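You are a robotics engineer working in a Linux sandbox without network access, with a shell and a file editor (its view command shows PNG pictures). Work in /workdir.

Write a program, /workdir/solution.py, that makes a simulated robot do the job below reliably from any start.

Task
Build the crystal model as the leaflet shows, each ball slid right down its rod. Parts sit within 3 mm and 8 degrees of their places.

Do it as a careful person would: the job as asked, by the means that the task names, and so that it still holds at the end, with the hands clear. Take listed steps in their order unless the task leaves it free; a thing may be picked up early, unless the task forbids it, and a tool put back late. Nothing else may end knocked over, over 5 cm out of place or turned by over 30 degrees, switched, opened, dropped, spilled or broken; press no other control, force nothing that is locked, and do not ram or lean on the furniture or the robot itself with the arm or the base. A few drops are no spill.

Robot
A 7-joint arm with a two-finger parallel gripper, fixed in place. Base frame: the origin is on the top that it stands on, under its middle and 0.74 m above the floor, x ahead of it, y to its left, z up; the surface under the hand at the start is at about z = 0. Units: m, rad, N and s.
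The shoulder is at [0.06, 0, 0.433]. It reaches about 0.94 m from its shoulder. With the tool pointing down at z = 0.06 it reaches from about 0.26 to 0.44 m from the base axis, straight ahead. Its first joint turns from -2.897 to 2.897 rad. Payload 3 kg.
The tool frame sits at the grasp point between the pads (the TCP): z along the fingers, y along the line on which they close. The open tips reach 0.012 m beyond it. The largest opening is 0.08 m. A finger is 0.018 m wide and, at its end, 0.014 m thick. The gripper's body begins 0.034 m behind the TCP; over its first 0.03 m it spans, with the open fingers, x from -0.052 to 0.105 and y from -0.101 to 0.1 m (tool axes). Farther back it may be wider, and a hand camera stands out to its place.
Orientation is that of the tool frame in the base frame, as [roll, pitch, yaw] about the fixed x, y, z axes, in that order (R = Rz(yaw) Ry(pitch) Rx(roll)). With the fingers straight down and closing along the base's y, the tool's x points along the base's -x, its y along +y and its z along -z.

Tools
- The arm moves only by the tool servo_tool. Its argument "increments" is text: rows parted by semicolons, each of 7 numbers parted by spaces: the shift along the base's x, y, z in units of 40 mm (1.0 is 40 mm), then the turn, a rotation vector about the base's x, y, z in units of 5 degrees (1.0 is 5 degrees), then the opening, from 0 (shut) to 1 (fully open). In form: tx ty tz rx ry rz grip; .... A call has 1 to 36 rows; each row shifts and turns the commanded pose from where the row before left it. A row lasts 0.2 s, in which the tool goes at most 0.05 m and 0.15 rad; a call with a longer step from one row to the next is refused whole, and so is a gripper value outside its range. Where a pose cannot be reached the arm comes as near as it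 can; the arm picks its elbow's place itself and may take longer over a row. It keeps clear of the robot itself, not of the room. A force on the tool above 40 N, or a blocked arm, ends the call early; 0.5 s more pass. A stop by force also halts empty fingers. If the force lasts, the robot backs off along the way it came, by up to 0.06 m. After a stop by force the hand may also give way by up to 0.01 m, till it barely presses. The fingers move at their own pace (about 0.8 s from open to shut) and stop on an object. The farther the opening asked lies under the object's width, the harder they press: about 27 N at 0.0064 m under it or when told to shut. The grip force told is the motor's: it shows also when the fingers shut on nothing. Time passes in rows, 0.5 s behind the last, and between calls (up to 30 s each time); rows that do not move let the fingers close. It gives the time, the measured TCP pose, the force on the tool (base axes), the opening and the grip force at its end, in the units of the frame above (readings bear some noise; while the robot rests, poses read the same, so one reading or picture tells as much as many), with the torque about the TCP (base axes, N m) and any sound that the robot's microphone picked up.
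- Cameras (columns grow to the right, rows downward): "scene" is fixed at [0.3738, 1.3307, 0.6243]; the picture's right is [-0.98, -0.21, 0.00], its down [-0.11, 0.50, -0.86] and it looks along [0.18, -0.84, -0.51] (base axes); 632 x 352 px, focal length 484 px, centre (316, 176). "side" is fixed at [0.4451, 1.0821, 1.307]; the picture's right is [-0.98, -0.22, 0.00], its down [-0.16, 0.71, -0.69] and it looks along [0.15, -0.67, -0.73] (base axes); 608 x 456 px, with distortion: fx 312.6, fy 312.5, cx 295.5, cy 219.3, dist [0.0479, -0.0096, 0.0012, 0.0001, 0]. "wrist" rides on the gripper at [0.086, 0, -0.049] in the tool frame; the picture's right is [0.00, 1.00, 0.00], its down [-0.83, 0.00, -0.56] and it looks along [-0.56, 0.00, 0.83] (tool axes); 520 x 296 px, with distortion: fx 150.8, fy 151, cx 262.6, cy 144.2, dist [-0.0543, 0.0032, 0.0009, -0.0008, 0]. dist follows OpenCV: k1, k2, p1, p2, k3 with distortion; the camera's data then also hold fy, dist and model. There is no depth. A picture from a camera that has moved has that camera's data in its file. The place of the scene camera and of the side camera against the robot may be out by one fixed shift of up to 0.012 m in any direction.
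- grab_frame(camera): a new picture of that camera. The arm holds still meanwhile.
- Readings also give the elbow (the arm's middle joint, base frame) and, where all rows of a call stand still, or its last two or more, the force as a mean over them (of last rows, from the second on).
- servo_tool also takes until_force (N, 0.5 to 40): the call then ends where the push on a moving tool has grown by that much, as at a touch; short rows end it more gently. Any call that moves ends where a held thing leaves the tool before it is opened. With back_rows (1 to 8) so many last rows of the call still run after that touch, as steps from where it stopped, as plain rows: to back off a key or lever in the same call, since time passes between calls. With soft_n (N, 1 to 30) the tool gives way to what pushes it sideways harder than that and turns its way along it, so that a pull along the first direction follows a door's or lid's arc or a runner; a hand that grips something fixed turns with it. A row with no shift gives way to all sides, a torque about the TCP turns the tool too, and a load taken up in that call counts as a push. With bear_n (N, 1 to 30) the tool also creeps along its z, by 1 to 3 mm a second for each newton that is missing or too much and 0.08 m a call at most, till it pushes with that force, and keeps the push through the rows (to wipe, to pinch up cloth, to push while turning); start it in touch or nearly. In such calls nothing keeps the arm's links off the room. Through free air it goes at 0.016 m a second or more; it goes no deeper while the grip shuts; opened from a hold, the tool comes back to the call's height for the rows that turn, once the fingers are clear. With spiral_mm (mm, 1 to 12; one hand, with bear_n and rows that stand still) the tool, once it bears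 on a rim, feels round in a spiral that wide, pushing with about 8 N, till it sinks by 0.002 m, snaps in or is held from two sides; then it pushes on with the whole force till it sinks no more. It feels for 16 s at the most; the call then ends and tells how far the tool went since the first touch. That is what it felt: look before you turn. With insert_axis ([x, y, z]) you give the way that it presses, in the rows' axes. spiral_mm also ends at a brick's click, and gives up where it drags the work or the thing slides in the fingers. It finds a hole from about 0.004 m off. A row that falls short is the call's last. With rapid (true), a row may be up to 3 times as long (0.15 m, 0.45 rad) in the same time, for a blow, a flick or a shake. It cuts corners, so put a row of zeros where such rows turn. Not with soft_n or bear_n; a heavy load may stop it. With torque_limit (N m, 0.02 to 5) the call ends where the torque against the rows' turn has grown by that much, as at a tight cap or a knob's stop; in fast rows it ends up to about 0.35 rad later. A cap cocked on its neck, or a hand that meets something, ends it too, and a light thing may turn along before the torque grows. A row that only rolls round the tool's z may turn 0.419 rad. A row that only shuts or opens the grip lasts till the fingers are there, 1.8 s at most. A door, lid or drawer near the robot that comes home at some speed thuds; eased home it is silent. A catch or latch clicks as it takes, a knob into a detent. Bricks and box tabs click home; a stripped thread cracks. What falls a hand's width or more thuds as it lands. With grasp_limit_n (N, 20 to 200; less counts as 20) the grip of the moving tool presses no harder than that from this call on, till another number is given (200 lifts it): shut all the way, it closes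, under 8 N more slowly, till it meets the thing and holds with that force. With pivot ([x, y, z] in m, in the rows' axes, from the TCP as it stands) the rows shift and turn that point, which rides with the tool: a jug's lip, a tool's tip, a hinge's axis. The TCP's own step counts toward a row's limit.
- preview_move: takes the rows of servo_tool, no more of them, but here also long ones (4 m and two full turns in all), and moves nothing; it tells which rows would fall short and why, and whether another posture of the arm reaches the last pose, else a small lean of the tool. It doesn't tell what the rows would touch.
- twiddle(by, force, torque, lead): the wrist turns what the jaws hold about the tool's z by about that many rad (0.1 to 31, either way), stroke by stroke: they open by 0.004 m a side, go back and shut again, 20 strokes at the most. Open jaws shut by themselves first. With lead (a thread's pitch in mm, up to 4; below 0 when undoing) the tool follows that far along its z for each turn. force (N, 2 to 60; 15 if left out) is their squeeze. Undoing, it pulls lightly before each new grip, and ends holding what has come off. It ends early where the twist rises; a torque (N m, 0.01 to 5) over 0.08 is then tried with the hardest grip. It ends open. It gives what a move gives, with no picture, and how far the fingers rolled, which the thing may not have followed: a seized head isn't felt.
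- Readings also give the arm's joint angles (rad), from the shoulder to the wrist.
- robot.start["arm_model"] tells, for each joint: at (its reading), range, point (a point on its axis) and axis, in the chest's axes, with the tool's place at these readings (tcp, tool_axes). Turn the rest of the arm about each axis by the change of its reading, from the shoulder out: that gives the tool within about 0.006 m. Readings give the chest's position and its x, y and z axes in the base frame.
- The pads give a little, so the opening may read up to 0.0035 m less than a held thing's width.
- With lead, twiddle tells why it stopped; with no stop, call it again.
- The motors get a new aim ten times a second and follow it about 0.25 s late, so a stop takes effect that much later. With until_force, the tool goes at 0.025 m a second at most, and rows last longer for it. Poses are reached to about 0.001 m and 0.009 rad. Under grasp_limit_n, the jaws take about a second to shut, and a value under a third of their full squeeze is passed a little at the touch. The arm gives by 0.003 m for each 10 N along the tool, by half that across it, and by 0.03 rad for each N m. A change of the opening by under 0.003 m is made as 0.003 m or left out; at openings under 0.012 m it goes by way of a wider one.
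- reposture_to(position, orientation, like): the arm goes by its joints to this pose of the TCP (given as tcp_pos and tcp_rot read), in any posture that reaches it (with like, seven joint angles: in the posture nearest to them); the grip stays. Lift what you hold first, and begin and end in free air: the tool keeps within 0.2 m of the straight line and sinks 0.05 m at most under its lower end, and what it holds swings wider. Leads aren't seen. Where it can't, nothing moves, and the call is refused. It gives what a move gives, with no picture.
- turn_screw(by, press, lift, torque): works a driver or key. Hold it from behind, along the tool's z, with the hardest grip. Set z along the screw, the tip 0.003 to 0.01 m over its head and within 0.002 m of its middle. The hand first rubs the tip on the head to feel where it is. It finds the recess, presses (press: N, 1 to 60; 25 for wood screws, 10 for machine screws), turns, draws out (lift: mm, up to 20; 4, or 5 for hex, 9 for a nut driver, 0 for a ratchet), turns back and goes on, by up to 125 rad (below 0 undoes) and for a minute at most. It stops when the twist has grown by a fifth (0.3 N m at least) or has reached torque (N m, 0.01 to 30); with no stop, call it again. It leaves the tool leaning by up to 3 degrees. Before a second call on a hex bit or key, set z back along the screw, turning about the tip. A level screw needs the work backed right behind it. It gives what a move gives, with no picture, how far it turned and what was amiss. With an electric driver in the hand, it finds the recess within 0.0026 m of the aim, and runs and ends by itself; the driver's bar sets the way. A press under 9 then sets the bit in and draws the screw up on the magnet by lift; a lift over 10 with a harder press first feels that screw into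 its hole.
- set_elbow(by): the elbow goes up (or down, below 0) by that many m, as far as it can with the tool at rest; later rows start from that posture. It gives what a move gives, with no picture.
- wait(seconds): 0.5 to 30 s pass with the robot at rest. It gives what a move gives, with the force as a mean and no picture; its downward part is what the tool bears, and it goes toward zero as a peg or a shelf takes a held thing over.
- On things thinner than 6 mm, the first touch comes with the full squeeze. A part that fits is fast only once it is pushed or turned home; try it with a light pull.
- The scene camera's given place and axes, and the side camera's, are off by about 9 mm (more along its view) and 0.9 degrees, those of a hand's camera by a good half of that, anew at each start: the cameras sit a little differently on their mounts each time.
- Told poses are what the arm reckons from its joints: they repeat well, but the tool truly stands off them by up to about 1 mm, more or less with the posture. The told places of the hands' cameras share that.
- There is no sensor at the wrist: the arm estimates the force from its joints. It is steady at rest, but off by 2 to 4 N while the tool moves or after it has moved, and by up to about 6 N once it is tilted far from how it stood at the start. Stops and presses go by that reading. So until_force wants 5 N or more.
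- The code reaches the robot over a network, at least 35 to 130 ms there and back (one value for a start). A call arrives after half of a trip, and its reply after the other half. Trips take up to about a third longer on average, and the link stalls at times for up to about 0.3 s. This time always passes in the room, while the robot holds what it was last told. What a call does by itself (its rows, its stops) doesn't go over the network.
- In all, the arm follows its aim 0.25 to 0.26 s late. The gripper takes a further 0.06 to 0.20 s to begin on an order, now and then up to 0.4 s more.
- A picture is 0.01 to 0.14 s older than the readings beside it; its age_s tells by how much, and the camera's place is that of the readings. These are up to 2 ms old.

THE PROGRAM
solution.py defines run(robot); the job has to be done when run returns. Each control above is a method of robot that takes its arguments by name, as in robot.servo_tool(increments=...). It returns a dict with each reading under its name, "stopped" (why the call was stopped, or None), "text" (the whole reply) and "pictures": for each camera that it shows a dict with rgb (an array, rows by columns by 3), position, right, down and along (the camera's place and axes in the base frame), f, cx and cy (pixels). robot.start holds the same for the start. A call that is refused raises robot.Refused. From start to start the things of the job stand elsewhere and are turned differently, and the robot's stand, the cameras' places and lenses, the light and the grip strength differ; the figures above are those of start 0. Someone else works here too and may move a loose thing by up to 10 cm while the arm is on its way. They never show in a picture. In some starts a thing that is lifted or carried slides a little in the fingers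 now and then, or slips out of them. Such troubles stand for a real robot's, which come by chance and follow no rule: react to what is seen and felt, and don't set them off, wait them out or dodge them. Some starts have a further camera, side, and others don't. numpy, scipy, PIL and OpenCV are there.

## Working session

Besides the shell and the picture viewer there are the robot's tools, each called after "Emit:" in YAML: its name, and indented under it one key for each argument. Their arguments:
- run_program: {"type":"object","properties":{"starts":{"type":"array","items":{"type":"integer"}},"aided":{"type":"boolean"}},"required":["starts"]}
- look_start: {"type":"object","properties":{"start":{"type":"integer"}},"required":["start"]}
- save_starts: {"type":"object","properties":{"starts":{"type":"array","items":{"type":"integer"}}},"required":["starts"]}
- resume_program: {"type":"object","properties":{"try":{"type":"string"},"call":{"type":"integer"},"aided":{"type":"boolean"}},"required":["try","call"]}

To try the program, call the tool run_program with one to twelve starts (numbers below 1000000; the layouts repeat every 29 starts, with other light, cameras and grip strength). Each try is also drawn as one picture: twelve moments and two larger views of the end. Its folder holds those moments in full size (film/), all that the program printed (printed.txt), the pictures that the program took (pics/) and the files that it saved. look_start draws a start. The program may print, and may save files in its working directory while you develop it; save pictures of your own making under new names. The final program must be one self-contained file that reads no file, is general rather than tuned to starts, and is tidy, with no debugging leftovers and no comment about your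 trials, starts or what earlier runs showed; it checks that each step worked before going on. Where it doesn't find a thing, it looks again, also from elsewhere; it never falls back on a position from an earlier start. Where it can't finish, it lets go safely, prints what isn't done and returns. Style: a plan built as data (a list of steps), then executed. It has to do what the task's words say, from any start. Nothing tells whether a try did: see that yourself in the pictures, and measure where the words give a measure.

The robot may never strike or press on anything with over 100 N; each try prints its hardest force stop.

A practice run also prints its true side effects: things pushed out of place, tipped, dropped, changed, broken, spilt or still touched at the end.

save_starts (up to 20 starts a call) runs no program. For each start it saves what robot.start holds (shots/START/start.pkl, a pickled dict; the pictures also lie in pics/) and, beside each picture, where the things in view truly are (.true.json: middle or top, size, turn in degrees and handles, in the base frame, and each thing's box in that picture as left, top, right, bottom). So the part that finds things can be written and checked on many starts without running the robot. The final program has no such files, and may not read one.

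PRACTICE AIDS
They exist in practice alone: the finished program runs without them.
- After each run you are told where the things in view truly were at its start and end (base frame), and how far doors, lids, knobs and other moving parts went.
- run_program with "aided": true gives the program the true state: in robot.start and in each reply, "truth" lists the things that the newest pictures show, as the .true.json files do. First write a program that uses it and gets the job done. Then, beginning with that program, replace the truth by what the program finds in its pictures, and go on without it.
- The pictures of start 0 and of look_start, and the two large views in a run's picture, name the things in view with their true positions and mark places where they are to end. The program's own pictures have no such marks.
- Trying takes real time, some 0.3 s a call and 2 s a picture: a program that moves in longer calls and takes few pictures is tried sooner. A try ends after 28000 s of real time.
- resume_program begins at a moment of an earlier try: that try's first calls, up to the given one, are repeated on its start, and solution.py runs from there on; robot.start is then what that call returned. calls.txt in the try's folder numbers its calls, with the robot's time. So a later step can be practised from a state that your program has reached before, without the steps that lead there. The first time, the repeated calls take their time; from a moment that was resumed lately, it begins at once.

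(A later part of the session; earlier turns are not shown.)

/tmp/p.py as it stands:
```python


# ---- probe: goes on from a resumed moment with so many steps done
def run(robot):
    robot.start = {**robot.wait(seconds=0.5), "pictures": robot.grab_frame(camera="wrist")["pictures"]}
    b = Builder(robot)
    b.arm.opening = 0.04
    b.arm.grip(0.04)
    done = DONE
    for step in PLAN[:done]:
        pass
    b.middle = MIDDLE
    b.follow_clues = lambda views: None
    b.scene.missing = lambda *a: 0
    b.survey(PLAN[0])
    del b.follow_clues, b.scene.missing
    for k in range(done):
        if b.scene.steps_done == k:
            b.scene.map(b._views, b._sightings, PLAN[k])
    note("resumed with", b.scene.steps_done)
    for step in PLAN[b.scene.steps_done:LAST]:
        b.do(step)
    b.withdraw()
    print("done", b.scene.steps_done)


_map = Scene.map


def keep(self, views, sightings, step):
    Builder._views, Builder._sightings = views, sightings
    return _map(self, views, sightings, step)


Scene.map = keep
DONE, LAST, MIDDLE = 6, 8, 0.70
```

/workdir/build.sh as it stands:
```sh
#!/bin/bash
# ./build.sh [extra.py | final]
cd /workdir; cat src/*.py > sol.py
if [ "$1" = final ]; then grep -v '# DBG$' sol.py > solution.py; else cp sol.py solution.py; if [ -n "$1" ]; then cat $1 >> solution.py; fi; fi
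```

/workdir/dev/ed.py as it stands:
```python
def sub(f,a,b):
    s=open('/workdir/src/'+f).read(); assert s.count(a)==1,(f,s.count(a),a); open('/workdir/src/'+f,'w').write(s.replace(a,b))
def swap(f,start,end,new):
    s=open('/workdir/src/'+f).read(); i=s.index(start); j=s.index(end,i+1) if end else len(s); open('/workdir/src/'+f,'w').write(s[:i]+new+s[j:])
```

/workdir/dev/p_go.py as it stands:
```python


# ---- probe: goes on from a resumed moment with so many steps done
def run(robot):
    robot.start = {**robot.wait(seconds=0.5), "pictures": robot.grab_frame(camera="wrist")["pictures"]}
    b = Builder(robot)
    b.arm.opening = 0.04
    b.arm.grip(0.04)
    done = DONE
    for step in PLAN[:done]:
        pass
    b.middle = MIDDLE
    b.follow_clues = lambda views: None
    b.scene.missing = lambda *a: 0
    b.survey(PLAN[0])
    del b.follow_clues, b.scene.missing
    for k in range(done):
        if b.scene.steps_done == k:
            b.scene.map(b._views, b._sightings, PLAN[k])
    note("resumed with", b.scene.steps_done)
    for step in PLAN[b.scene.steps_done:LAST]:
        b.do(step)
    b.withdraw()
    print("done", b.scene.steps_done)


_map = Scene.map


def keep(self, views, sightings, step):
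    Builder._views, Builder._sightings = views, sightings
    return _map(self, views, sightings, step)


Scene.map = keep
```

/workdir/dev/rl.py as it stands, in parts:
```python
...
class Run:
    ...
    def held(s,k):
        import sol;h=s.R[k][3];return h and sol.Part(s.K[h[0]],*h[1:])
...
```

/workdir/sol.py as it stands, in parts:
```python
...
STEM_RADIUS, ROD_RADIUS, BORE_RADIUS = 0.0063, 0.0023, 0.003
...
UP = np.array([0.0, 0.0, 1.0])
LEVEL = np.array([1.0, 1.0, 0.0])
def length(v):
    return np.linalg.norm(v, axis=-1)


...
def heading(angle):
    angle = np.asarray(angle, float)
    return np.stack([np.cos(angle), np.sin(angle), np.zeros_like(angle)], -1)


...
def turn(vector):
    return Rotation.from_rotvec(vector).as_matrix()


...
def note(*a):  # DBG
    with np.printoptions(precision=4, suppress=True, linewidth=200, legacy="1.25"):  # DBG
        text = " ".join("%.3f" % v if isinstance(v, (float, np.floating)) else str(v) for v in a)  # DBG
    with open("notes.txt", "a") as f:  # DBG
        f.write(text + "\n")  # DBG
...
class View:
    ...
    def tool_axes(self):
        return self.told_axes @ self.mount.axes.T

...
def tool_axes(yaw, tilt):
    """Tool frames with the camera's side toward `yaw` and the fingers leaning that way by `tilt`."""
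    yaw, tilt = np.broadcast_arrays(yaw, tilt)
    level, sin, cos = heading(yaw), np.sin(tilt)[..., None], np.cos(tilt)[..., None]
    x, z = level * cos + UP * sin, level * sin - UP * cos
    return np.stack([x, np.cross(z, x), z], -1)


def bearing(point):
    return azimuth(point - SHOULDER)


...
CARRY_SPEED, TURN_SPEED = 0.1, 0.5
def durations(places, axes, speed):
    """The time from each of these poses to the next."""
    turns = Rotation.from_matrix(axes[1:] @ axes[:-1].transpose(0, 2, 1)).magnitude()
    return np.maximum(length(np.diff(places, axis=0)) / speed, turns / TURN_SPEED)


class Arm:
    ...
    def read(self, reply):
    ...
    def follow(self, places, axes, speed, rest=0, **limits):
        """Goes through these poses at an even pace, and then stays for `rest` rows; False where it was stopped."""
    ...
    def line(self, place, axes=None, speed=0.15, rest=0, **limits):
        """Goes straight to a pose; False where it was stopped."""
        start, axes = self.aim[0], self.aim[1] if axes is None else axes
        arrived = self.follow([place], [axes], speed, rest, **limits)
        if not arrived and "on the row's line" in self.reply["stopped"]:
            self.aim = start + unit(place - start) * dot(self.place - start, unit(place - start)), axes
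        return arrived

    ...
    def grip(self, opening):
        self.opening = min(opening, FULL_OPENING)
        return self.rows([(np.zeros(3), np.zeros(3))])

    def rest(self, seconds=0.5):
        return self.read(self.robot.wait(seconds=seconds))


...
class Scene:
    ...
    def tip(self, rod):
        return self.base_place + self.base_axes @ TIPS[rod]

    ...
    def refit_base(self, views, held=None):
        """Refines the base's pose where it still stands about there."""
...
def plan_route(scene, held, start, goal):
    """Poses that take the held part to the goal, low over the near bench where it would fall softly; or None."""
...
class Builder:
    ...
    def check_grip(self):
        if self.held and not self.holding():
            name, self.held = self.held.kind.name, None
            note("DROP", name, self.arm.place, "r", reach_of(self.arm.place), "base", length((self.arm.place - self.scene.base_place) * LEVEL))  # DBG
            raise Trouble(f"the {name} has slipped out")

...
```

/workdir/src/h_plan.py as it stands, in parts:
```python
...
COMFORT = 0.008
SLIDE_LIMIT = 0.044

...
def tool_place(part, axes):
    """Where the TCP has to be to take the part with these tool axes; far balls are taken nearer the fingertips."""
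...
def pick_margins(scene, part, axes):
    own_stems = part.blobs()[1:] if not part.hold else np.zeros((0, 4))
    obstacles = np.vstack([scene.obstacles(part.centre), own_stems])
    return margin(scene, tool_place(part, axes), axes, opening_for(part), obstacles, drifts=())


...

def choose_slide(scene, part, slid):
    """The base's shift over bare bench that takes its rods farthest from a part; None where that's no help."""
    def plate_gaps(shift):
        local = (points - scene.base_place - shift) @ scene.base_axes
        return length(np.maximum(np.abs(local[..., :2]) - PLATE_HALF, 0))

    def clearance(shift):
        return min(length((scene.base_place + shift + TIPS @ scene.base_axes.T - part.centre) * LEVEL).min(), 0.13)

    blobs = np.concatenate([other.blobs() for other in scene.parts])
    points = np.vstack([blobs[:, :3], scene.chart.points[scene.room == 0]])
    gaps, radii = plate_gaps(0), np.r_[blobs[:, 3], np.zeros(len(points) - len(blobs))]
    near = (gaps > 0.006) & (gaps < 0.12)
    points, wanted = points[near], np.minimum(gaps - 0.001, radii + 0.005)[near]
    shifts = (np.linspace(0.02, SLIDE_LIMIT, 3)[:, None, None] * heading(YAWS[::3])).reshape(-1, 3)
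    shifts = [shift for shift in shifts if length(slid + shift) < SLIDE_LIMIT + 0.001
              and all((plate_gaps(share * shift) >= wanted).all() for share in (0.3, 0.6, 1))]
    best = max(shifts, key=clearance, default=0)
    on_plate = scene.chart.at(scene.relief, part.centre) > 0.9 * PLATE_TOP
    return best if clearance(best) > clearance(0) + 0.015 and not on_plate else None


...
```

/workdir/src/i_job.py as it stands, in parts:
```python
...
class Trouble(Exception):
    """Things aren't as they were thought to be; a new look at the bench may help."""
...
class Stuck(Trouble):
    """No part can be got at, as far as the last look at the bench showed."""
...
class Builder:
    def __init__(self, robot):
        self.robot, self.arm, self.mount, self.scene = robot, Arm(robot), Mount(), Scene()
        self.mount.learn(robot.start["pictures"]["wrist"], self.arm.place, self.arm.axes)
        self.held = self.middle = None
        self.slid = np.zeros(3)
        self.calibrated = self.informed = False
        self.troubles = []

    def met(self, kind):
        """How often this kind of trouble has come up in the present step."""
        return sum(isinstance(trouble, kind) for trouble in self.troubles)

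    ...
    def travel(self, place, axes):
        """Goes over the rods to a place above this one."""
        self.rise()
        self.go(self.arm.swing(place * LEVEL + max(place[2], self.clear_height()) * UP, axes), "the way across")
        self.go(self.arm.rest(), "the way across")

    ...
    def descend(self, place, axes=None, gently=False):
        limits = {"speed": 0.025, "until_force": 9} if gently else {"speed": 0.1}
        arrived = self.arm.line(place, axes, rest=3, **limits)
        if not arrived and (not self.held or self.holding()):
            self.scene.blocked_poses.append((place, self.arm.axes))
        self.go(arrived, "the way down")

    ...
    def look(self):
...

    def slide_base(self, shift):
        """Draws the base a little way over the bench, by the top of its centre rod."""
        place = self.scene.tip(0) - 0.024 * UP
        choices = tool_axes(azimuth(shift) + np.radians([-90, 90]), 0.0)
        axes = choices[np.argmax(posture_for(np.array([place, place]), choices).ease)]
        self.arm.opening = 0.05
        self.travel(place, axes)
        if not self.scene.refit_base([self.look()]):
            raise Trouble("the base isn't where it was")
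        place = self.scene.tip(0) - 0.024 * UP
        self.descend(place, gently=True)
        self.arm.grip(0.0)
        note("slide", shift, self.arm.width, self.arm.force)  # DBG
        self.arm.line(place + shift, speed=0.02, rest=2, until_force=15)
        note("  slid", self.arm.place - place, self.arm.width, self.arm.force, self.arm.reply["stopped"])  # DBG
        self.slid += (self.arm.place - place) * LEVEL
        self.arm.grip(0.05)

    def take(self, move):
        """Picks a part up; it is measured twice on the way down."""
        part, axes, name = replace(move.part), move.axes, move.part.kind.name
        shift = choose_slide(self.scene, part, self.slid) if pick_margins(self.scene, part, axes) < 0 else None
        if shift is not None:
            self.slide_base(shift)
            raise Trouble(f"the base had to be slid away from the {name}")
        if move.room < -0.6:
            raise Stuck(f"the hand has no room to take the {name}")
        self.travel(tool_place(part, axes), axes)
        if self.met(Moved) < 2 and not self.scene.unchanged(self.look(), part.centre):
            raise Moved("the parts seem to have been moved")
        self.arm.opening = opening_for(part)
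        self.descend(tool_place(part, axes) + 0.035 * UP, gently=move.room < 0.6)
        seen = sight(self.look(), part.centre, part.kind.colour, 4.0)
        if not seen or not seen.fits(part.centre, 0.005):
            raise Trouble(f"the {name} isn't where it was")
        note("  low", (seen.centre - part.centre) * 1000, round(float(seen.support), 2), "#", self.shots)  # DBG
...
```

```bash
cd /workdir && python3 - <<'EOF'
import sys;sys.path.insert(0,'dev')
from ed import *
swap('i_job.py','    def slide_base(','        self.travel(tool_place(part, axes), axes)','''    def move_base(self, shift):
        """Lifts the base just off the bench by the tip of its centre rod, and sets it down a little way off."""
        self.arm.opening = 0.02
        self.travel(self.scene.tip(0), tool_axes(bearing(self.scene.base_place) - np.pi / 2, 0.0))
        if not self.scene.refit_base([self.look()]):
            raise Trouble("the base isn't where it was")
        place = self.scene.tip(0) + 0.0005 * UP
        self.descend(place, gently=True)
        self.arm.grip(0.0)
        note("slide", shift, self.arm.width, self.arm.force)  # DBG
        if self.arm.width > ROD_RADIUS and self.arm.line(place + 0.007 * UP, speed=0.01, rest=2):
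            self.arm.line(self.arm.aim[0] + shift, speed=0.02, rest=1, until_force=12)
        note("  slid", self.arm.place - place, self.arm.width, self.arm.force, self.arm.reply["stopped"])  # DBG
        self.base_shift += (self.arm.place - place) * LEVEL
        self.arm.line(self.arm.aim[0] * LEVEL + (place[2] - 0.001) * UP, speed=0.01, rest=2)
        self.arm.grip(0.02)

    def take(self, move):
        """Picks a part up; it is measured twice on the way down."""
        part, axes, name = replace(move.part), move.axes, move.part.kind.name
        if pick_margins(self.scene, part, axes) < 0 and not self.met(Stuck):
            shift = choose_base_shift(self.scene, part, self.base_shift)
            if shift is not None:
                self.move_base(shift)
                raise Stuck(f"the {name} lay too close to the base")
        if move.room < -0.6:
            raise Stuck(f"the hand has no room to take the {name}")
''')
sub('i_job.py','self.slid = np.zeros(3)','self.base_shift = np.zeros(3)')
s=open('src/h_plan.py').read()
s=s.replace('def choose_slide(scene, part, slid):','def choose_base_shift(scene, part, so_far):').replace('length(slid + shift)','length(so_far + shift)').replace('SLIDE_LIMIT','BASE_LEEWAY')
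open('src/h_plan.py','w').write(s)
EOF
sed -i 's/choose_slide/choose_base_shift/' dev/t_drag.py
(cat dev/p_go.py; echo "DONE, LAST, MIDDLE = 6, 8, 0.70") > /tmp/p.py; ./build.sh /tmp/p.py
```

```text
(no output)
```

Emit:
resume_program:
  try: "023_start131"
  call: 617
  aided: true

```text
start 131: the program ran to its end; ended at 1423 s after 283 calls; force stops 0; side effects: none; picture: runs/031_start131/film.png
truly, at the start (base frame, m): crystal model base middle [0.521, 0.391, 0.088], turned -135.0 degrees; long-stemmed green ball middle [0.821, 0.183, 0.063], turned 133.0 degrees; plain green ball middle [0.869, 0.229, 0.025], turned 133.0 degrees; long-stemmed green ball middle [0.781, 0.225, 0.063], turned 133.0 degrees; plain green ball middle [0.829, 0.271, 0.025], turned 133.0 degrees; long-stemmed green ball middle [0.742, 0.267, 0.063], turned 133.0 degrees; plain green ball middle [0.789, 0.313, 0.025], turned 133.0 degrees; long-stemmed green ball middle [0.681, 0.316, 0.063], turned 120.0 degrees; plain green ball middle [0.699, 0.381, 0.017], turned 128.0 degrees; red ball middle [0.457, 0.547, 0.021], turned 135.0 degrees; red ball middle [0.375, 0.629, 0.021], turned 135.0 degrees; red ball middle [0.255, 0.578, 0.013], turned -16.0 degrees; red ball middle [0.504, 0.593, 0.021], turned 135.0 degrees; red ball middle [0.463, 0.634, 0.021], turned 135.0 degrees; red ball middle [0.422, 0.675, 0.021], turned 135.0 degrees; two-stemmed blue ball middle [0.416, 0.588, 0.05], turned 135.0 degrees
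truly, at the end (base frame, m): crystal model base middle [0.541, 0.428, 0.088], turned -134.0 degrees; long-stemmed green ball middle [0.821, 0.183, 0.063], turned 133.0 degrees; plain green ball middle [0.869, 0.229, 0.025], turned 133.0 degrees; long-stemmed green ball middle [0.781, 0.225, 0.063], turned 133.0 degrees; plain green ball middle [0.829, 0.271, 0.025], turned 133.0 degrees; long-stemmed green ball middle [0.742, 0.267, 0.063], turned 133.0 degrees; plain green ball middle [0.789, 0.313, 0.025], turned 133.0 degrees; long-stemmed green ball middle [0.54, 0.506, 0.076], turned 133.0 degrees; plain green ball middle [0.699, 0.381, 0.017], turned 128.0 degrees; red ball middle [0.58, 0.468, 0.093], turned 150.0 degrees; red ball middle [0.503, 0.389, 0.093], turned 7.0 degrees; red ball middle [0.502, 0.466, 0.093], turned -52.0 degrees; red ball middle [0.541, 0.428, 0.147], turned 133.0 degrees; red ball middle [0.541, 0.429, 0.038], turned 123.0 degrees; red ball middle [0.58, 0.39, 0.093], turned -123.0 degrees; two-stemmed blue ball middle [0.541, 0.428, 0.093], turned 125.0 degrees
Trouble: the red ball lay too close to the base.
done 8
```

```bash
cd /workdir && grep -n "slid\|^shift\|LEANT\|SOUND\|^pick\|TROUBLE\|inspect\|  put" $(ls -d runs/*_start131 | tail -1)/notes.txt | cut -c1-200; (cat dev/p_go.py; echo "DONE, LAST, MIDDLE = 1, 3, 0.85") > /tmp/p.py; ./build.sh /tmp/p.py
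```

```text
102:  inspect red ball [0.4598 0.3103 0.0147] None true err [-0.2  0.3  0.7] tilt 110 # 27
103:shift red ball [0.4598 0.3103 0.0147] None 0.000 -0.773 [0.3302 0.5335 0.    ] [-1. -1.]
105:slide [0.022  0.0381 0.    ] 0.005 [ 0.6 -0.5  0.5]
106:  slid [0.0222 0.0382 0.0074] 0.005 [  2.2  -0.5 -13.7] None
107:TROUBLE the red ball lay too close to the base None 0.020 1129.900 # 28
126:  inspect red ball [0.4597 0.3069 0.0141] [-0.3989  0.7676  0.5017] true err [ 0.7 -0.1  0.1] tilt 120 # 44
127:shift red ball [0.4597 0.3069 0.0141] [-0.3989  0.7676  0.5017] 0.000 0.664 [0.3302 0.5335 0.    ] [-6. -6.]
135:   put [0.3301 0.5341 0.0159] [ 0.8647 -0.0377  0.5009] true err [  0.1   1.1 -25.1] tilt 120 [ 0.6 -1.5 -0.5] # 47
137:  inspect red ball [0.3307 0.5335 0.0143] [0.8682 0.0002 0.4963] true err [-0.3  0.5  0.3] tilt 120 # 52
138:shift red ball [0.3307 0.5335 0.0143] [0.8682 0.0002 0.4963] 0.000 0.7738657910376787 [0.3302 0.5015 0.    ] [ 34. -26.]
145:   put [0.3315 0.5017 0.0151] [-0.0054  0.0079  1.    ] true err [ -0.5  -0.3 -25.9] tilt 179 [ 0.2 -2.8  0.4] # 55
147:  inspect red ball [0.3317 0.5012 0.0134] [0. 0. 1.] true err [-0.3  0.2  0.4] tilt 180 # 60
148:pick red ball [0.3317 0.5012 0.0134] r 0.570 room 0.829 tilt 0.000 t 1367.400
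166:pick long-stemmed green ball [0.6814 0.3156 0.0235] r 0.697 room 3.051 tilt 15.000 t 1394.300
```

Emit:
resume_program:
  try: "025_start3"
  call: 290
  aided: true

```text
start 3: the program ran to its end; ended at 863 s after 255 calls; force stops 0; side effects: none; picture: runs/032_start3/film.png
truly, at the start (base frame, m): crystal model base middle [0.504, 0.504, 0.088], turned -163.0 degrees; long-stemmed green ball middle [0.754, 0.234, 0.063], turned -29.0 degrees; plain green ball middle [0.792, 0.292, 0.025], turned 131.0 degrees; long-stemmed green ball middle [0.704, 0.293, 0.063], turned 131.0 degrees; plain green ball middle [0.754, 0.336, 0.025], turned 131.0 degrees; long-stemmed green ball middle [0.666, 0.337, 0.063], turned 131.0 degrees; plain green ball middle [0.716, 0.38, 0.025], turned 131.0 degrees; long-stemmed green ball middle [0.628, 0.381, 0.063], turned 131.0 degrees; plain green ball middle [0.678, 0.424, 0.025], turned 131.0 degrees; red ball middle [0.387, 0.617, 0.021], turned 135.0 degrees; red ball middle [0.304, 0.699, 0.021], turned 135.0 degrees; red ball middle [0.218, 0.666, 0.013], turned -32.0 degrees; red ball middle [0.433, 0.664, 0.021], turned 135.0 degrees; red ball middle [0.392, 0.705, 0.021], turned 135.0 degrees; red ball middle [0.351, 0.746, 0.021], turned 135.0 degrees; two-stemmed blue ball middle [0.346, 0.658, 0.05], turned 135.0 degrees
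truly, at the end (base frame, m): crystal model base middle [0.546, 0.515, 0.088], turned -163.0 degrees; long-stemmed green ball middle [0.754, 0.234, 0.063], turned -29.0 degrees; plain green ball middle [0.792, 0.292, 0.025], turned 131.0 degrees; long-stemmed green ball middle [0.704, 0.293, 0.063], turned 131.0 degrees; plain green ball middle [0.754, 0.336, 0.025], turned 131.0 degrees; long-stemmed green ball middle [0.666, 0.337, 0.063], turned 131.0 degrees; plain green ball middle [0.716, 0.38, 0.025], turned 131.0 degrees; long-stemmed green ball middle [0.628, 0.381, 0.063], turned 131.0 degrees; plain green ball middle [0.678, 0.424, 0.025], turned 131.0 degrees; red ball middle [0.387, 0.617, 0.021], turned 135.0 degrees; red ball middle [0.546, 0.514, 0.038], turned 108.0 degrees; red ball middle [0.218, 0.666, 0.013], turned -32.0 degrees; red ball middle [0.499, 0.625, 0.015], turned -66.0 degrees; red ball middle [0.545, 0.514, 0.147], turned 120.0 degrees; red ball middle [0.351, 0.746, 0.021], turned 135.0 degrees; two-stemmed blue ball middle [0.545, 0.514, 0.093], turned -30.0 degrees
Trouble: the two-stemmed blue ball lay too close to the base.
done 3
```

```bash
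cd /workdir && grep -n "slid\|^shift\|LEANT\|SOUND\|^pick\|TROUBLE\|inspect\|  put" $(ls -d runs/*_start3 | tail -1)/notes.txt | cut -c1-200
```

```text
25:  inspect two-stemmed blue ball [0.3942 0.4777 0.0123] [-0.1318  0.9781  0.1608] true err [0.2 0.7 0.3] tilt 99 # 16
26:shift two-stemmed blue ball [0.3942 0.4777 0.0123] [-0.1318  0.9781  0.1608] 0.000 -0.787 [0.3257 0.5043 0.    ] [-6. -6.]
28:slide [0.0425 0.0114 0.    ] 0.005 [0.8 2.1 1.5]
29:  slid [0.0422 0.0101 0.0056] 0.005 [ -0.3  -0.6 -13.4] None
30:TROUBLE the two-stemmed blue ball lay too close to the base None 0.020 553.600 # 17
54:  inspect two-stemmed blue ball [0.3943 0.4774 0.0121] [-0.1165  0.9776  0.1752] true err [0.3 0.4 0.1] tilt 99 # 33
55:shift two-stemmed blue ball [0.3943 0.4774 0.0121] [-0.1165  0.9776  0.1752] 0.000 0.553 [0.3257 0.5363 0.    ] [-1. -1.]
62:   put [0.3258 0.5367 0.0127] [-0.1165  0.9776  0.1752] true err [  0.8   0.7 -25.3] tilt 99 [-0.9  0.1  1.4] # 37
64:  inspect two-stemmed blue ball [0.3258 0.5363 0.0123] [-0.1165  0.9776  0.1752] true err [-0.2  0.3  0.3] tilt 99 # 42
65:shift two-stemmed blue ball [0.3258 0.5363 0.0123] [-0.1165  0.9776  0.1752] 0.030 0.800 [0.2617 0.6003 0.    ] [ 24.     -55.9096]
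74:   put [0.2621 0.6003 0.0428] [ 0.0027 -0.002   1.    ] true err [  0.1   1.3 -24.2] tilt 179 [ 1.2  2.9 -2.2] # 46
76:  inspect two-stemmed blue ball [0.2639 0.5988 0.0413] [0. 0. 1.] true err [-0.1 -0.2 -0.7] tilt 180 # 51
77:pick two-stemmed blue ball [0.2639 0.5988 0.0413] r 0.633 room 3.059 tilt 15.000 t 799.300
95:pick red ball [0.3924 0.7049 0.0202] r 0.779 room 0.863 tilt 10.000 t 832.200
```

```bash
cd /workdir && cat > dev/p_drop2.py <<'EOF'


# ---- probe: the first long green is tipped and let go during its carry
PLAN = 4 * [PLAN[7]]
_carry = Builder.carry
_dropped = set()


def carry_and_drop(self, place, axes):
    name = self.held.kind.name
    if self.held.kind.stemmed and name not in _dropped:
        _dropped.add(name)
        rng = np.random.default_rng(int(abs(self.arm.place[0]) * 1e6))
        route = plan_route(self.scene, self.held, self.arm.aim, (place, axes))
        if route:
            times = np.r_[0, np.cumsum(durations(*route, CARRY_SPEED))]
            k = max(2, np.searchsorted(times, times[-1] * rng.uniform(0.2, 0.55)))
            self.arm.follow(route[0][:k], route[1][:k], CARRY_SPEED)
            self.arm.line(self.arm.aim[0] * LEVEL + max(0.22, self.arm.aim[0][2]) * UP)
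            self.arm.line(self.arm.aim[0], turn(0.4 * heading(rng.uniform(0, 6.28))) @ self.arm.aim[1], rest=2)
            self.arm.grip(0.03)
            self.arm.rest(1.0)
            self.arm.grip(0.0)
            note("FORCED")
            self.check_grip()
    return _carry(self, place, axes)


Builder.carry = carry_and_drop
EOF
./build.sh dev/p_drop2.py
```

```text
(no output)
```

Emit:
run_program:
  starts: [9,11,13,14,17,20]
  aided: true

```text
start 9: the program ran to its end; ended at 518 s after 319 calls; force stops 0; side effects: none; picture: runs/033_start9/film.png
truly, at the start (base frame, m): crystal model base middle [0.628, -0.387, 0.088], turned 37.0 degrees; long-stemmed green ball middle [0.344, -0.63, 0.063], turned 38.0 degrees; plain green ball middle [0.385, -0.682, 0.025], turned 38.0 degrees; long-stemmed green ball middle [0.39, -0.595, 0.063], turned 38.0 degrees; plain green ball middle [0.43, -0.647, 0.025], turned 38.0 degrees; long-stemmed green ball middle [0.436, -0.559, 0.063], turned 38.0 degrees; plain green ball middle [0.476, -0.611, 0.025], turned 38.0 degrees; long-stemmed green ball middle [0.481, -0.523, 0.063], turned 38.0 degrees; plain green ball middle [0.568, -0.536, 0.017], turned -166.0 degrees; red ball middle [0.723, -0.281, 0.021], turned 45.0 degrees; red ball middle [0.803, -0.216, 0.021], turned 68.0 degrees; red ball middle [0.852, -0.102, 0.013], turned 98.0 degrees; red ball middle [0.77, -0.327, 0.021], turned 45.0 degrees; red ball middle [0.811, -0.286, 0.021], turned 45.0 degrees; red ball middle [0.852, -0.245, 0.021], turned 45.0 degrees; two-stemmed blue ball middle [0.764, -0.24, 0.05], turned 45.0 degrees
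truly, at the end (base frame, m): crystal model base middle [0.628, -0.387, 0.088], turned 37.0 degrees; long-stemmed green ball middle [0.617, -0.464, 0.076], turned 84.0 degrees; plain green ball middle [0.385, -0.682, 0.025], turned 38.0 degrees; long-stemmed green ball middle [0.551, -0.375, 0.076], turned 54.0 degrees; plain green ball middle [0.43, -0.647, 0.025], turned 38.0 degrees; long-stemmed green ball middle [0.638, -0.31, 0.076], turned 102.0 degrees; plain green ball middle [0.476, -0.611, 0.025], turned 38.0 degrees; long-stemmed green ball middle [0.705, -0.398, 0.076], turned 64.0 degrees; plain green ball middle [0.568, -0.536, 0.017], turned -166.0 degrees; red ball middle [0.723, -0.281, 0.021], turned 45.0 degrees; red ball middle [0.803, -0.216, 0.021], turned 68.0 degrees; red ball middle [0.852, -0.102, 0.013], turned 98.0 degrees; red ball middle [0.77, -0.327, 0.021], turned 45.0 degrees; red ball middle [0.811, -0.286, 0.021], turned 45.0 degrees; red ball middle [0.852, -0.245, 0.021], turned 45.0 degrees; two-stemmed blue ball middle [0.764, -0.24, 0.05], turned 45.0 degrees
Trouble: the long-stemmed green ball has slipped out.
The model is built.

start 11: the program ran to its end; ended at 639 s after 390 calls; force stops 0; side effects: none; picture: runs/033_start11/film.png
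truly, at the start (base frame, m): crystal model base middle [0.692, 0.005, 0.088], turned 95.0 degrees; long-stemmed green ball middle [0.697, -0.343, 0.063], turned 94.0 degrees; plain green ball middle [0.762, -0.339, 0.025], turned 94.0 degrees; long-stemmed green ball middle [0.692, -0.286, 0.063], turned 94.0 degrees; plain green ball middle [0.758, -0.281, 0.025], turned 94.0 degrees; long-stemmed green ball middle [0.688, -0.228, 0.063], turned 94.0 degrees; plain green ball middle [0.754, -0.223, 0.025], turned 94.0 degrees; long-stemmed green ball middle [0.684, -0.17, 0.063], turned 94.0 degrees; plain green ball middle [0.75, -0.165, 0.025], turned 94.0 degrees; red ball middle [0.71, 0.163, 0.021], turned 90.0 degrees; red ball middle [0.71, 0.279, 0.021], turned 90.0 degrees; red ball middle [0.66, 0.414, 0.013], turned -87.0 degrees; red ball middle [0.807, 0.103, 0.014], turned -21.0 degrees; red ball middle [0.776, 0.221, 0.021], turned 90.0 degrees; red ball middle [0.776, 0.279, 0.021], turned 90.0 degrees; two-stemmed blue ball middle [0.71, 0.221, 0.05], turned 90.0 degrees
truly, at the end (base frame, m): crystal model base middle [0.653, 0.026, 0.088], turned 95.0 degrees; long-stemmed green ball middle [0.603, -0.034, 0.076], turned 114.0 degrees; plain green ball middle [0.762, -0.339, 0.025], turned 94.0 degrees; long-stemmed green ball middle [0.713, -0.023, 0.076], turned 158.0 degrees; plain green ball middle [0.758, -0.281, 0.025], turned 94.0 degrees; long-stemmed green ball middle [0.703, 0.086, 0.076], turned 113.0 degrees; plain green ball middle [0.754, -0.223, 0.025], turned 94.0 degrees; long-stemmed green ball middle [0.594, 0.076, 0.076], turned 59.0 degrees; plain green ball middle [0.75, -0.165, 0.025], turned 94.0 degrees; red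 ball middle [0.71, 0.163, 0.021], turned 90.0 degrees; red ball middle [0.71, 0.279, 0.021], turned 90.0 degrees; red ball middle [0.66, 0.414, 0.013], turned -87.0 degrees; red ball middle [0.807, 0.103, 0.014], turned -21.0 degrees; red ball middle [0.776, 0.221, 0.021], turned 90.0 degrees; red ball middle [0.776, 0.279, 0.021], turned 90.0 degrees; two-stemmed blue ball middle [0.71, 0.221, 0.05], turned 90.0 degrees
Trouble: the long-stemmed green ball has slipped out.
Trouble: the long-stemmed green ball lay too close to the base.
The model is built.

start 13: the program ran to its end; ended at 1323 s after 758 calls; force stops 0; side effects: none; picture: runs/033_start13/film.png
truly, at the start (base frame, m): crystal model base middle [0.47, 0.484, 0.088], turned -49.0 degrees; long-stemmed green ball middle [0.74, 0.264, 0.063], turned 135.0 degrees; plain green ball middle [0.829, 0.252, 0.017], turned -169.0 degrees; long-stemmed green ball middle [0.699, 0.305, 0.063], turned 135.0 degrees; plain green ball middle [0.746, 0.351, 0.025], turned 135.0 degrees; long-stemmed green ball middle [0.658, 0.346, 0.063], turned 135.0 degrees; plain green ball middle [0.705, 0.392, 0.025], turned 135.0 degrees; long-stemmed green ball middle [0.617, 0.387, 0.063], turned 135.0 degrees; plain green ball middle [0.664, 0.433, 0.025], turned 135.0 degrees; red ball middle [0.388, 0.59, 0.021], turned 173.0 degrees; red ball middle [0.323, 0.708, 0.021], turned -178.0 degrees; red ball middle [0.183, 0.761, 0.013], turned -159.0 degrees; red ball middle [0.46, 0.72, 0.013], turned 42.0 degrees; red ball middle [0.392, 0.705, 0.021], turned 135.0 degrees; red ball middle [0.309, 0.769, 0.021], turned 75.0 degrees; two-stemmed blue ball middle [0.358, 0.668, 0.05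], turned -131.0 degrees
truly, at the end (base frame, m): crystal model base middle [0.484, 0.507, 0.088], turned -54.0 degrees; long-stemmed green ball middle [0.472, 0.431, 0.076], turned 131.0 degrees; plain green ball middle [0.829, 0.252, 0.017], turned -169.0 degrees; long-stemmed green ball middle [0.496, 0.584, 0.076], turned 149.0 degrees; plain green ball middle [0.746, 0.351, 0.025], turned 135.0 degrees; long-stemmed green ball middle [0.406, 0.52, 0.076], turned 124.0 degrees; plain green ball middle [0.705, 0.392, 0.025], turned 135.0 degrees; long-stemmed green ball middle [0.561, 0.495, 0.076], turned 21.0 degrees; plain green ball middle [0.664, 0.433, 0.025], turned 135.0 degrees; red ball middle [0.388, 0.59, 0.021], turned 173.0 degrees; red ball middle [0.323, 0.708, 0.021], turned -178.0 degrees; red ball middle [0.183, 0.761, 0.013], turned -159.0 degrees; red ball middle [0.46, 0.72, 0.013], turned 42.0 degrees; red ball middle [0.392, 0.705, 0.021], turned 135.0 degrees; red ball middle [0.309, 0.769, 0.021], turned 75.0 degrees; two-stemmed blue ball middle [0.358, 0.668, 0.05], turned -131.0 degrees
Trouble: the long-stemmed green ball has slipped out.
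Trouble: the long-stemmed green ball has slipped out.
Trouble: the long-stemmed green ball has slipped out.
Trouble: the long-stemmed green ball has slipped out.
Trouble: the way up was blocked.
Trouble: the long-stemmed green ball has slipped out.
Trouble: the long-stemmed green ball lay too close to the base.
The model is built.

start 14: the program ran to its end; ended at 769 s after 462 calls; force stops 0; side effects: none; picture: runs/033_start14/film.png
truly, at the start (base frame, m): crystal model base middle [0.474, 0.454, 0.088], turned -51.0 degrees; long-stemmed green ball middle [0.729, 0.26, 0.063], turned 132.0 degrees; plain green ball middle [0.79, 0.282, 0.025], turned -158.0 degrees; long-stemmed green ball middle [0.69, 0.303, 0.063], turned 132.0 degrees; plain green ball middle [0.739, 0.347, 0.025], turned 132.0 degrees; long-stemmed green ball middle [0.651, 0.346, 0.063], turned 132.0 degrees; long-stemmed green ball middle [0.612, 0.389, 0.063], turned 132.0 degrees; plain green ball middle [0.661, 0.433, 0.025], turned 132.0 degrees; red ball middle [0.364, 0.61, 0.021], turned 9.0 degrees; red ball middle [0.305, 0.699, 0.021], turned 135.0 degrees; red ball middle [0.169, 0.734, 0.013], turned -125.0 degrees; red ball middle [0.433, 0.664, 0.021], turned 135.0 degrees; red ball middle [0.392, 0.705, 0.021], turned 135.0 degrees; red ball middle [0.199, 0.788, 0.013], turned -135.0 degrees; two-stemmed blue ball middle [0.346, 0.658, 0.05], turned 135.0 degrees; crystal model leaflet middle [0.258, 0.333, 0.133], turned 126.0 degrees
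truly, at the end (base frame, m): crystal model base middle [0.474, 0.454, 0.088], turned -51.0 degrees; long-stemmed green ball middle [0.397, 0.462, 0.076], turned 114.0 degrees; plain green ball middle [0.79, 0.282, 0.025], turned -158.0 degrees; long-stemmed green ball middle [0.467, 0.377, 0.076], turned 150.0 degrees; plain green ball middle [0.739, 0.347, 0.025], turned 132.0 degrees; long-stemmed green ball middle [0.552, 0.446, 0.076], turned 178.0 degrees; plain green ball middle [0.7, 0.39, 0.025], turned 132.0 degrees; long-stemmed green ball middle [0.482, 0.531, 0.076], turned -154.0 degrees; plain green ball middle [0.661, 0.433, 0.025], turned 132.0 degrees; red ball middle [0.364, 0.61, 0.021], turned 9.0 degrees; red ball middle [0.305, 0.699, 0.021], turned 135.0 degrees; red ball middle [0.433, 0.664, 0.021], turned 135.0 degrees; red ball middle [0.392, 0.705, 0.021], turned 135.0 degrees; two-stemmed blue ball middle [0.346, 0.658, 0.05], turned 135.0 degrees; crystal model leaflet middle [0.258, 0.333, 0.133], turned 126.0 degrees; red ball board middle [0.354, 0.707, 0.019], turned 135.0 degrees
truly, parts that move: white sample mailer left inner wall turns from 90 (shut) to 0 (open) degrees: -0 at the start, -0 to -0 on the way, -0 at the end; white sample mailer left outer wall turns from 90 (shut) to 0 (open) degrees: -0 at the start, -0 to -0 on the way, -0 at the end; white sample mailer left front ear turns from 90 (shut) to 0 (open) degrees: -0 at the start, -0 to -0 on the way, -0 at the end; white sample mailer front wall turns from 90 (shut) to 0 (open) degrees: 0 at the start, 0 to 0 on the way, 0 at the end; white sample mailer back wall turns from 90 (shut) to 0 (open) degrees: -0 at the start, -0 to -0 on the way, -0 at the end
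Trouble: the long-stemmed green ball has slipped out.
Trouble: the long-stemmed green ball has slipped out.
Trouble: the long-stemmed green ball has slipped out.
The model is built.

start 17: the program ran to its end; ended at 442 s after 277 calls; force stops 0; side effects: none; picture: runs/033_start17/film.png
truly, at the start (base frame, m): crystal model base middle [0.477, 0.47, 0.088], turned 75.0 degrees; long-stemmed green ball middle [0.734, 0.254, 0.063], turned 132.0 degrees; plain green ball middle [0.79, 0.28, 0.025], turned 45.0 degrees; long-stemmed green ball middle [0.695, 0.297, 0.063], turned 132.0 degrees; plain green ball middle [0.744, 0.341, 0.025], turned 132.0 degrees; long-stemmed green ball middle [0.656, 0.34, 0.063], turned 132.0 degrees; plain green ball middle [0.705, 0.384, 0.025], turned 132.0 degrees; long-stemmed green ball middle [0.617, 0.383, 0.063], turned 132.0 degrees; plain green ball middle [0.666, 0.427, 0.025], turned 132.0 degrees; red ball middle [0.387, 0.617, 0.021], turned 135.0 degrees; red ball middle [0.305, 0.699, 0.021], turned 135.0 degrees; red ball middle [0.218, 0.756, 0.013], turned -166.0 degrees; red ball middle [0.433, 0.664, 0.021], turned 135.0 degrees; red ball middle [0.392, 0.705, 0.021], turned 135.0 degrees; red ball middle [0.351, 0.746, 0.021], turned 135.0 degrees; two-stemmed blue ball middle [0.346, 0.658, 0.05], turned 135.0 degrees
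truly, at the end (base frame, m): crystal model base middle [0.477, 0.47, 0.088], turned 75.0 degrees; long-stemmed green ball middle [0.438, 0.536, 0.076], turned 95.0 degrees; plain green ball middle [0.791, 0.28, 0.025], turned 45.0 degrees; long-stemmed green ball middle [0.515, 0.402, 0.076], turned 153.0 degrees; plain green ball middle [0.744, 0.341, 0.025], turned 132.0 degrees; long-stemmed green ball middle [0.544, 0.508, 0.076], turned -147.0 degrees; plain green ball middle [0.705, 0.384, 0.025], turned 132.0 degrees; long-stemmed green ball middle [0.409, 0.43, 0.076], turned 135.0 degrees; plain green ball middle [0.666, 0.427, 0.025], turned 132.0 degrees; red ball middle [0.387, 0.617, 0.021], turned 135.0 degrees; red ball middle [0.305, 0.699, 0.021], turned 135.0 degrees; red ball middle [0.218, 0.756, 0.013], turned -166.0 degrees; red ball middle [0.433, 0.664, 0.021], turned 135.0 degrees; red ball middle [0.392, 0.705, 0.021], turned 135.0 degrees; red ball middle [0.351, 0.746, 0.021], turned 135.0 degrees; two-stemmed blue ball middle [0.346, 0.658, 0.05], turned 135.0 degrees
Trouble: the long-stemmed green ball has slipped out.
The model is built.

start 20: the program ran to its end; ended at 538 s after 323 calls; force stops 0; side effects: none; picture: runs/033_start20/film.png
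truly, at the start (base frame, m): crystal model base middle [0.693, 0.004, 0.088], turned 89.0 degrees; long-stemmed green ball middle [0.707, -0.346, 0.063], turned 97.0 degrees; plain green ball middle [0.773, -0.338, 0.025], turned 97.0 degrees; long-stemmed green ball middle [0.701, -0.288, 0.063], turned 97.0 degrees; plain green ball middle [0.766, -0.28, 0.025], turned 97.0 degrees; long-stemmed green ball middle [0.694, -0.23, 0.063], turned 97.0 degrees; plain green ball middle [0.76, -0.223, 0.025], turned 97.0 degrees; long-stemmed green ball middle [0.687, -0.173, 0.063], turned 97.0 degrees; plain green ball middle [0.753, -0.165, 0.025], turned 97.0 degrees; red ball middle [0.71, 0.163, 0.021], turned 90.0 degrees; red ball middle [0.71, 0.279, 0.021], turned 90.0 degrees; red ball middle [0.725, 0.411, 0.013], turned 31.0 degrees; red ball middle [0.762, 0.123, 0.014], turned -21.0 degrees; red ball middle [0.776, 0.221, 0.021], turned 90.0 degrees; red ball middle [0.776, 0.279, 0.021], turned 90.0 degrees; two-stemmed blue ball middle [0.71, 0.221, 0.05], turned 90.0 degrees
truly, at the end (base frame, m): crystal model base middle [0.693, 0.004, 0.088], turned 89.0 degrees; long-stemmed green ball middle [0.637, -0.05, 0.076], turned 116.0 degrees; plain green ball middle [0.773, -0.338, 0.025], turned 97.0 degrees; long-stemmed green ball middle [0.747, -0.052, 0.076], turned 137.0 degrees; plain green ball middle [0.766, -0.28, 0.025], turned 97.0 degrees; long-stemmed green ball middle [0.749, 0.058, 0.076], turned 111.0 degrees; plain green ball middle [0.76, -0.223, 0.025], turned 97.0 degrees; long-stemmed green ball middle [0.639, 0.06, 0.076], turned 174.0 degrees; plain green ball middle [0.753, -0.165, 0.025], turned 97.0 degrees; red ball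 middle [0.71, 0.163, 0.021], turned 90.0 degrees; red ball middle [0.71, 0.279, 0.021], turned 90.0 degrees; red ball middle [0.725, 0.411, 0.013], turned 31.0 degrees; red ball middle [0.762, 0.123, 0.014], turned -21.0 degrees; red ball middle [0.776, 0.221, 0.021], turned 90.0 degrees; red ball middle [0.776, 0.279, 0.021], turned 90.0 degrees; two-stemmed blue ball middle [0.71, 0.221, 0.05], turned 90.0 degrees
Trouble: the long-stemmed green ball has slipped out.
The model is built.
```

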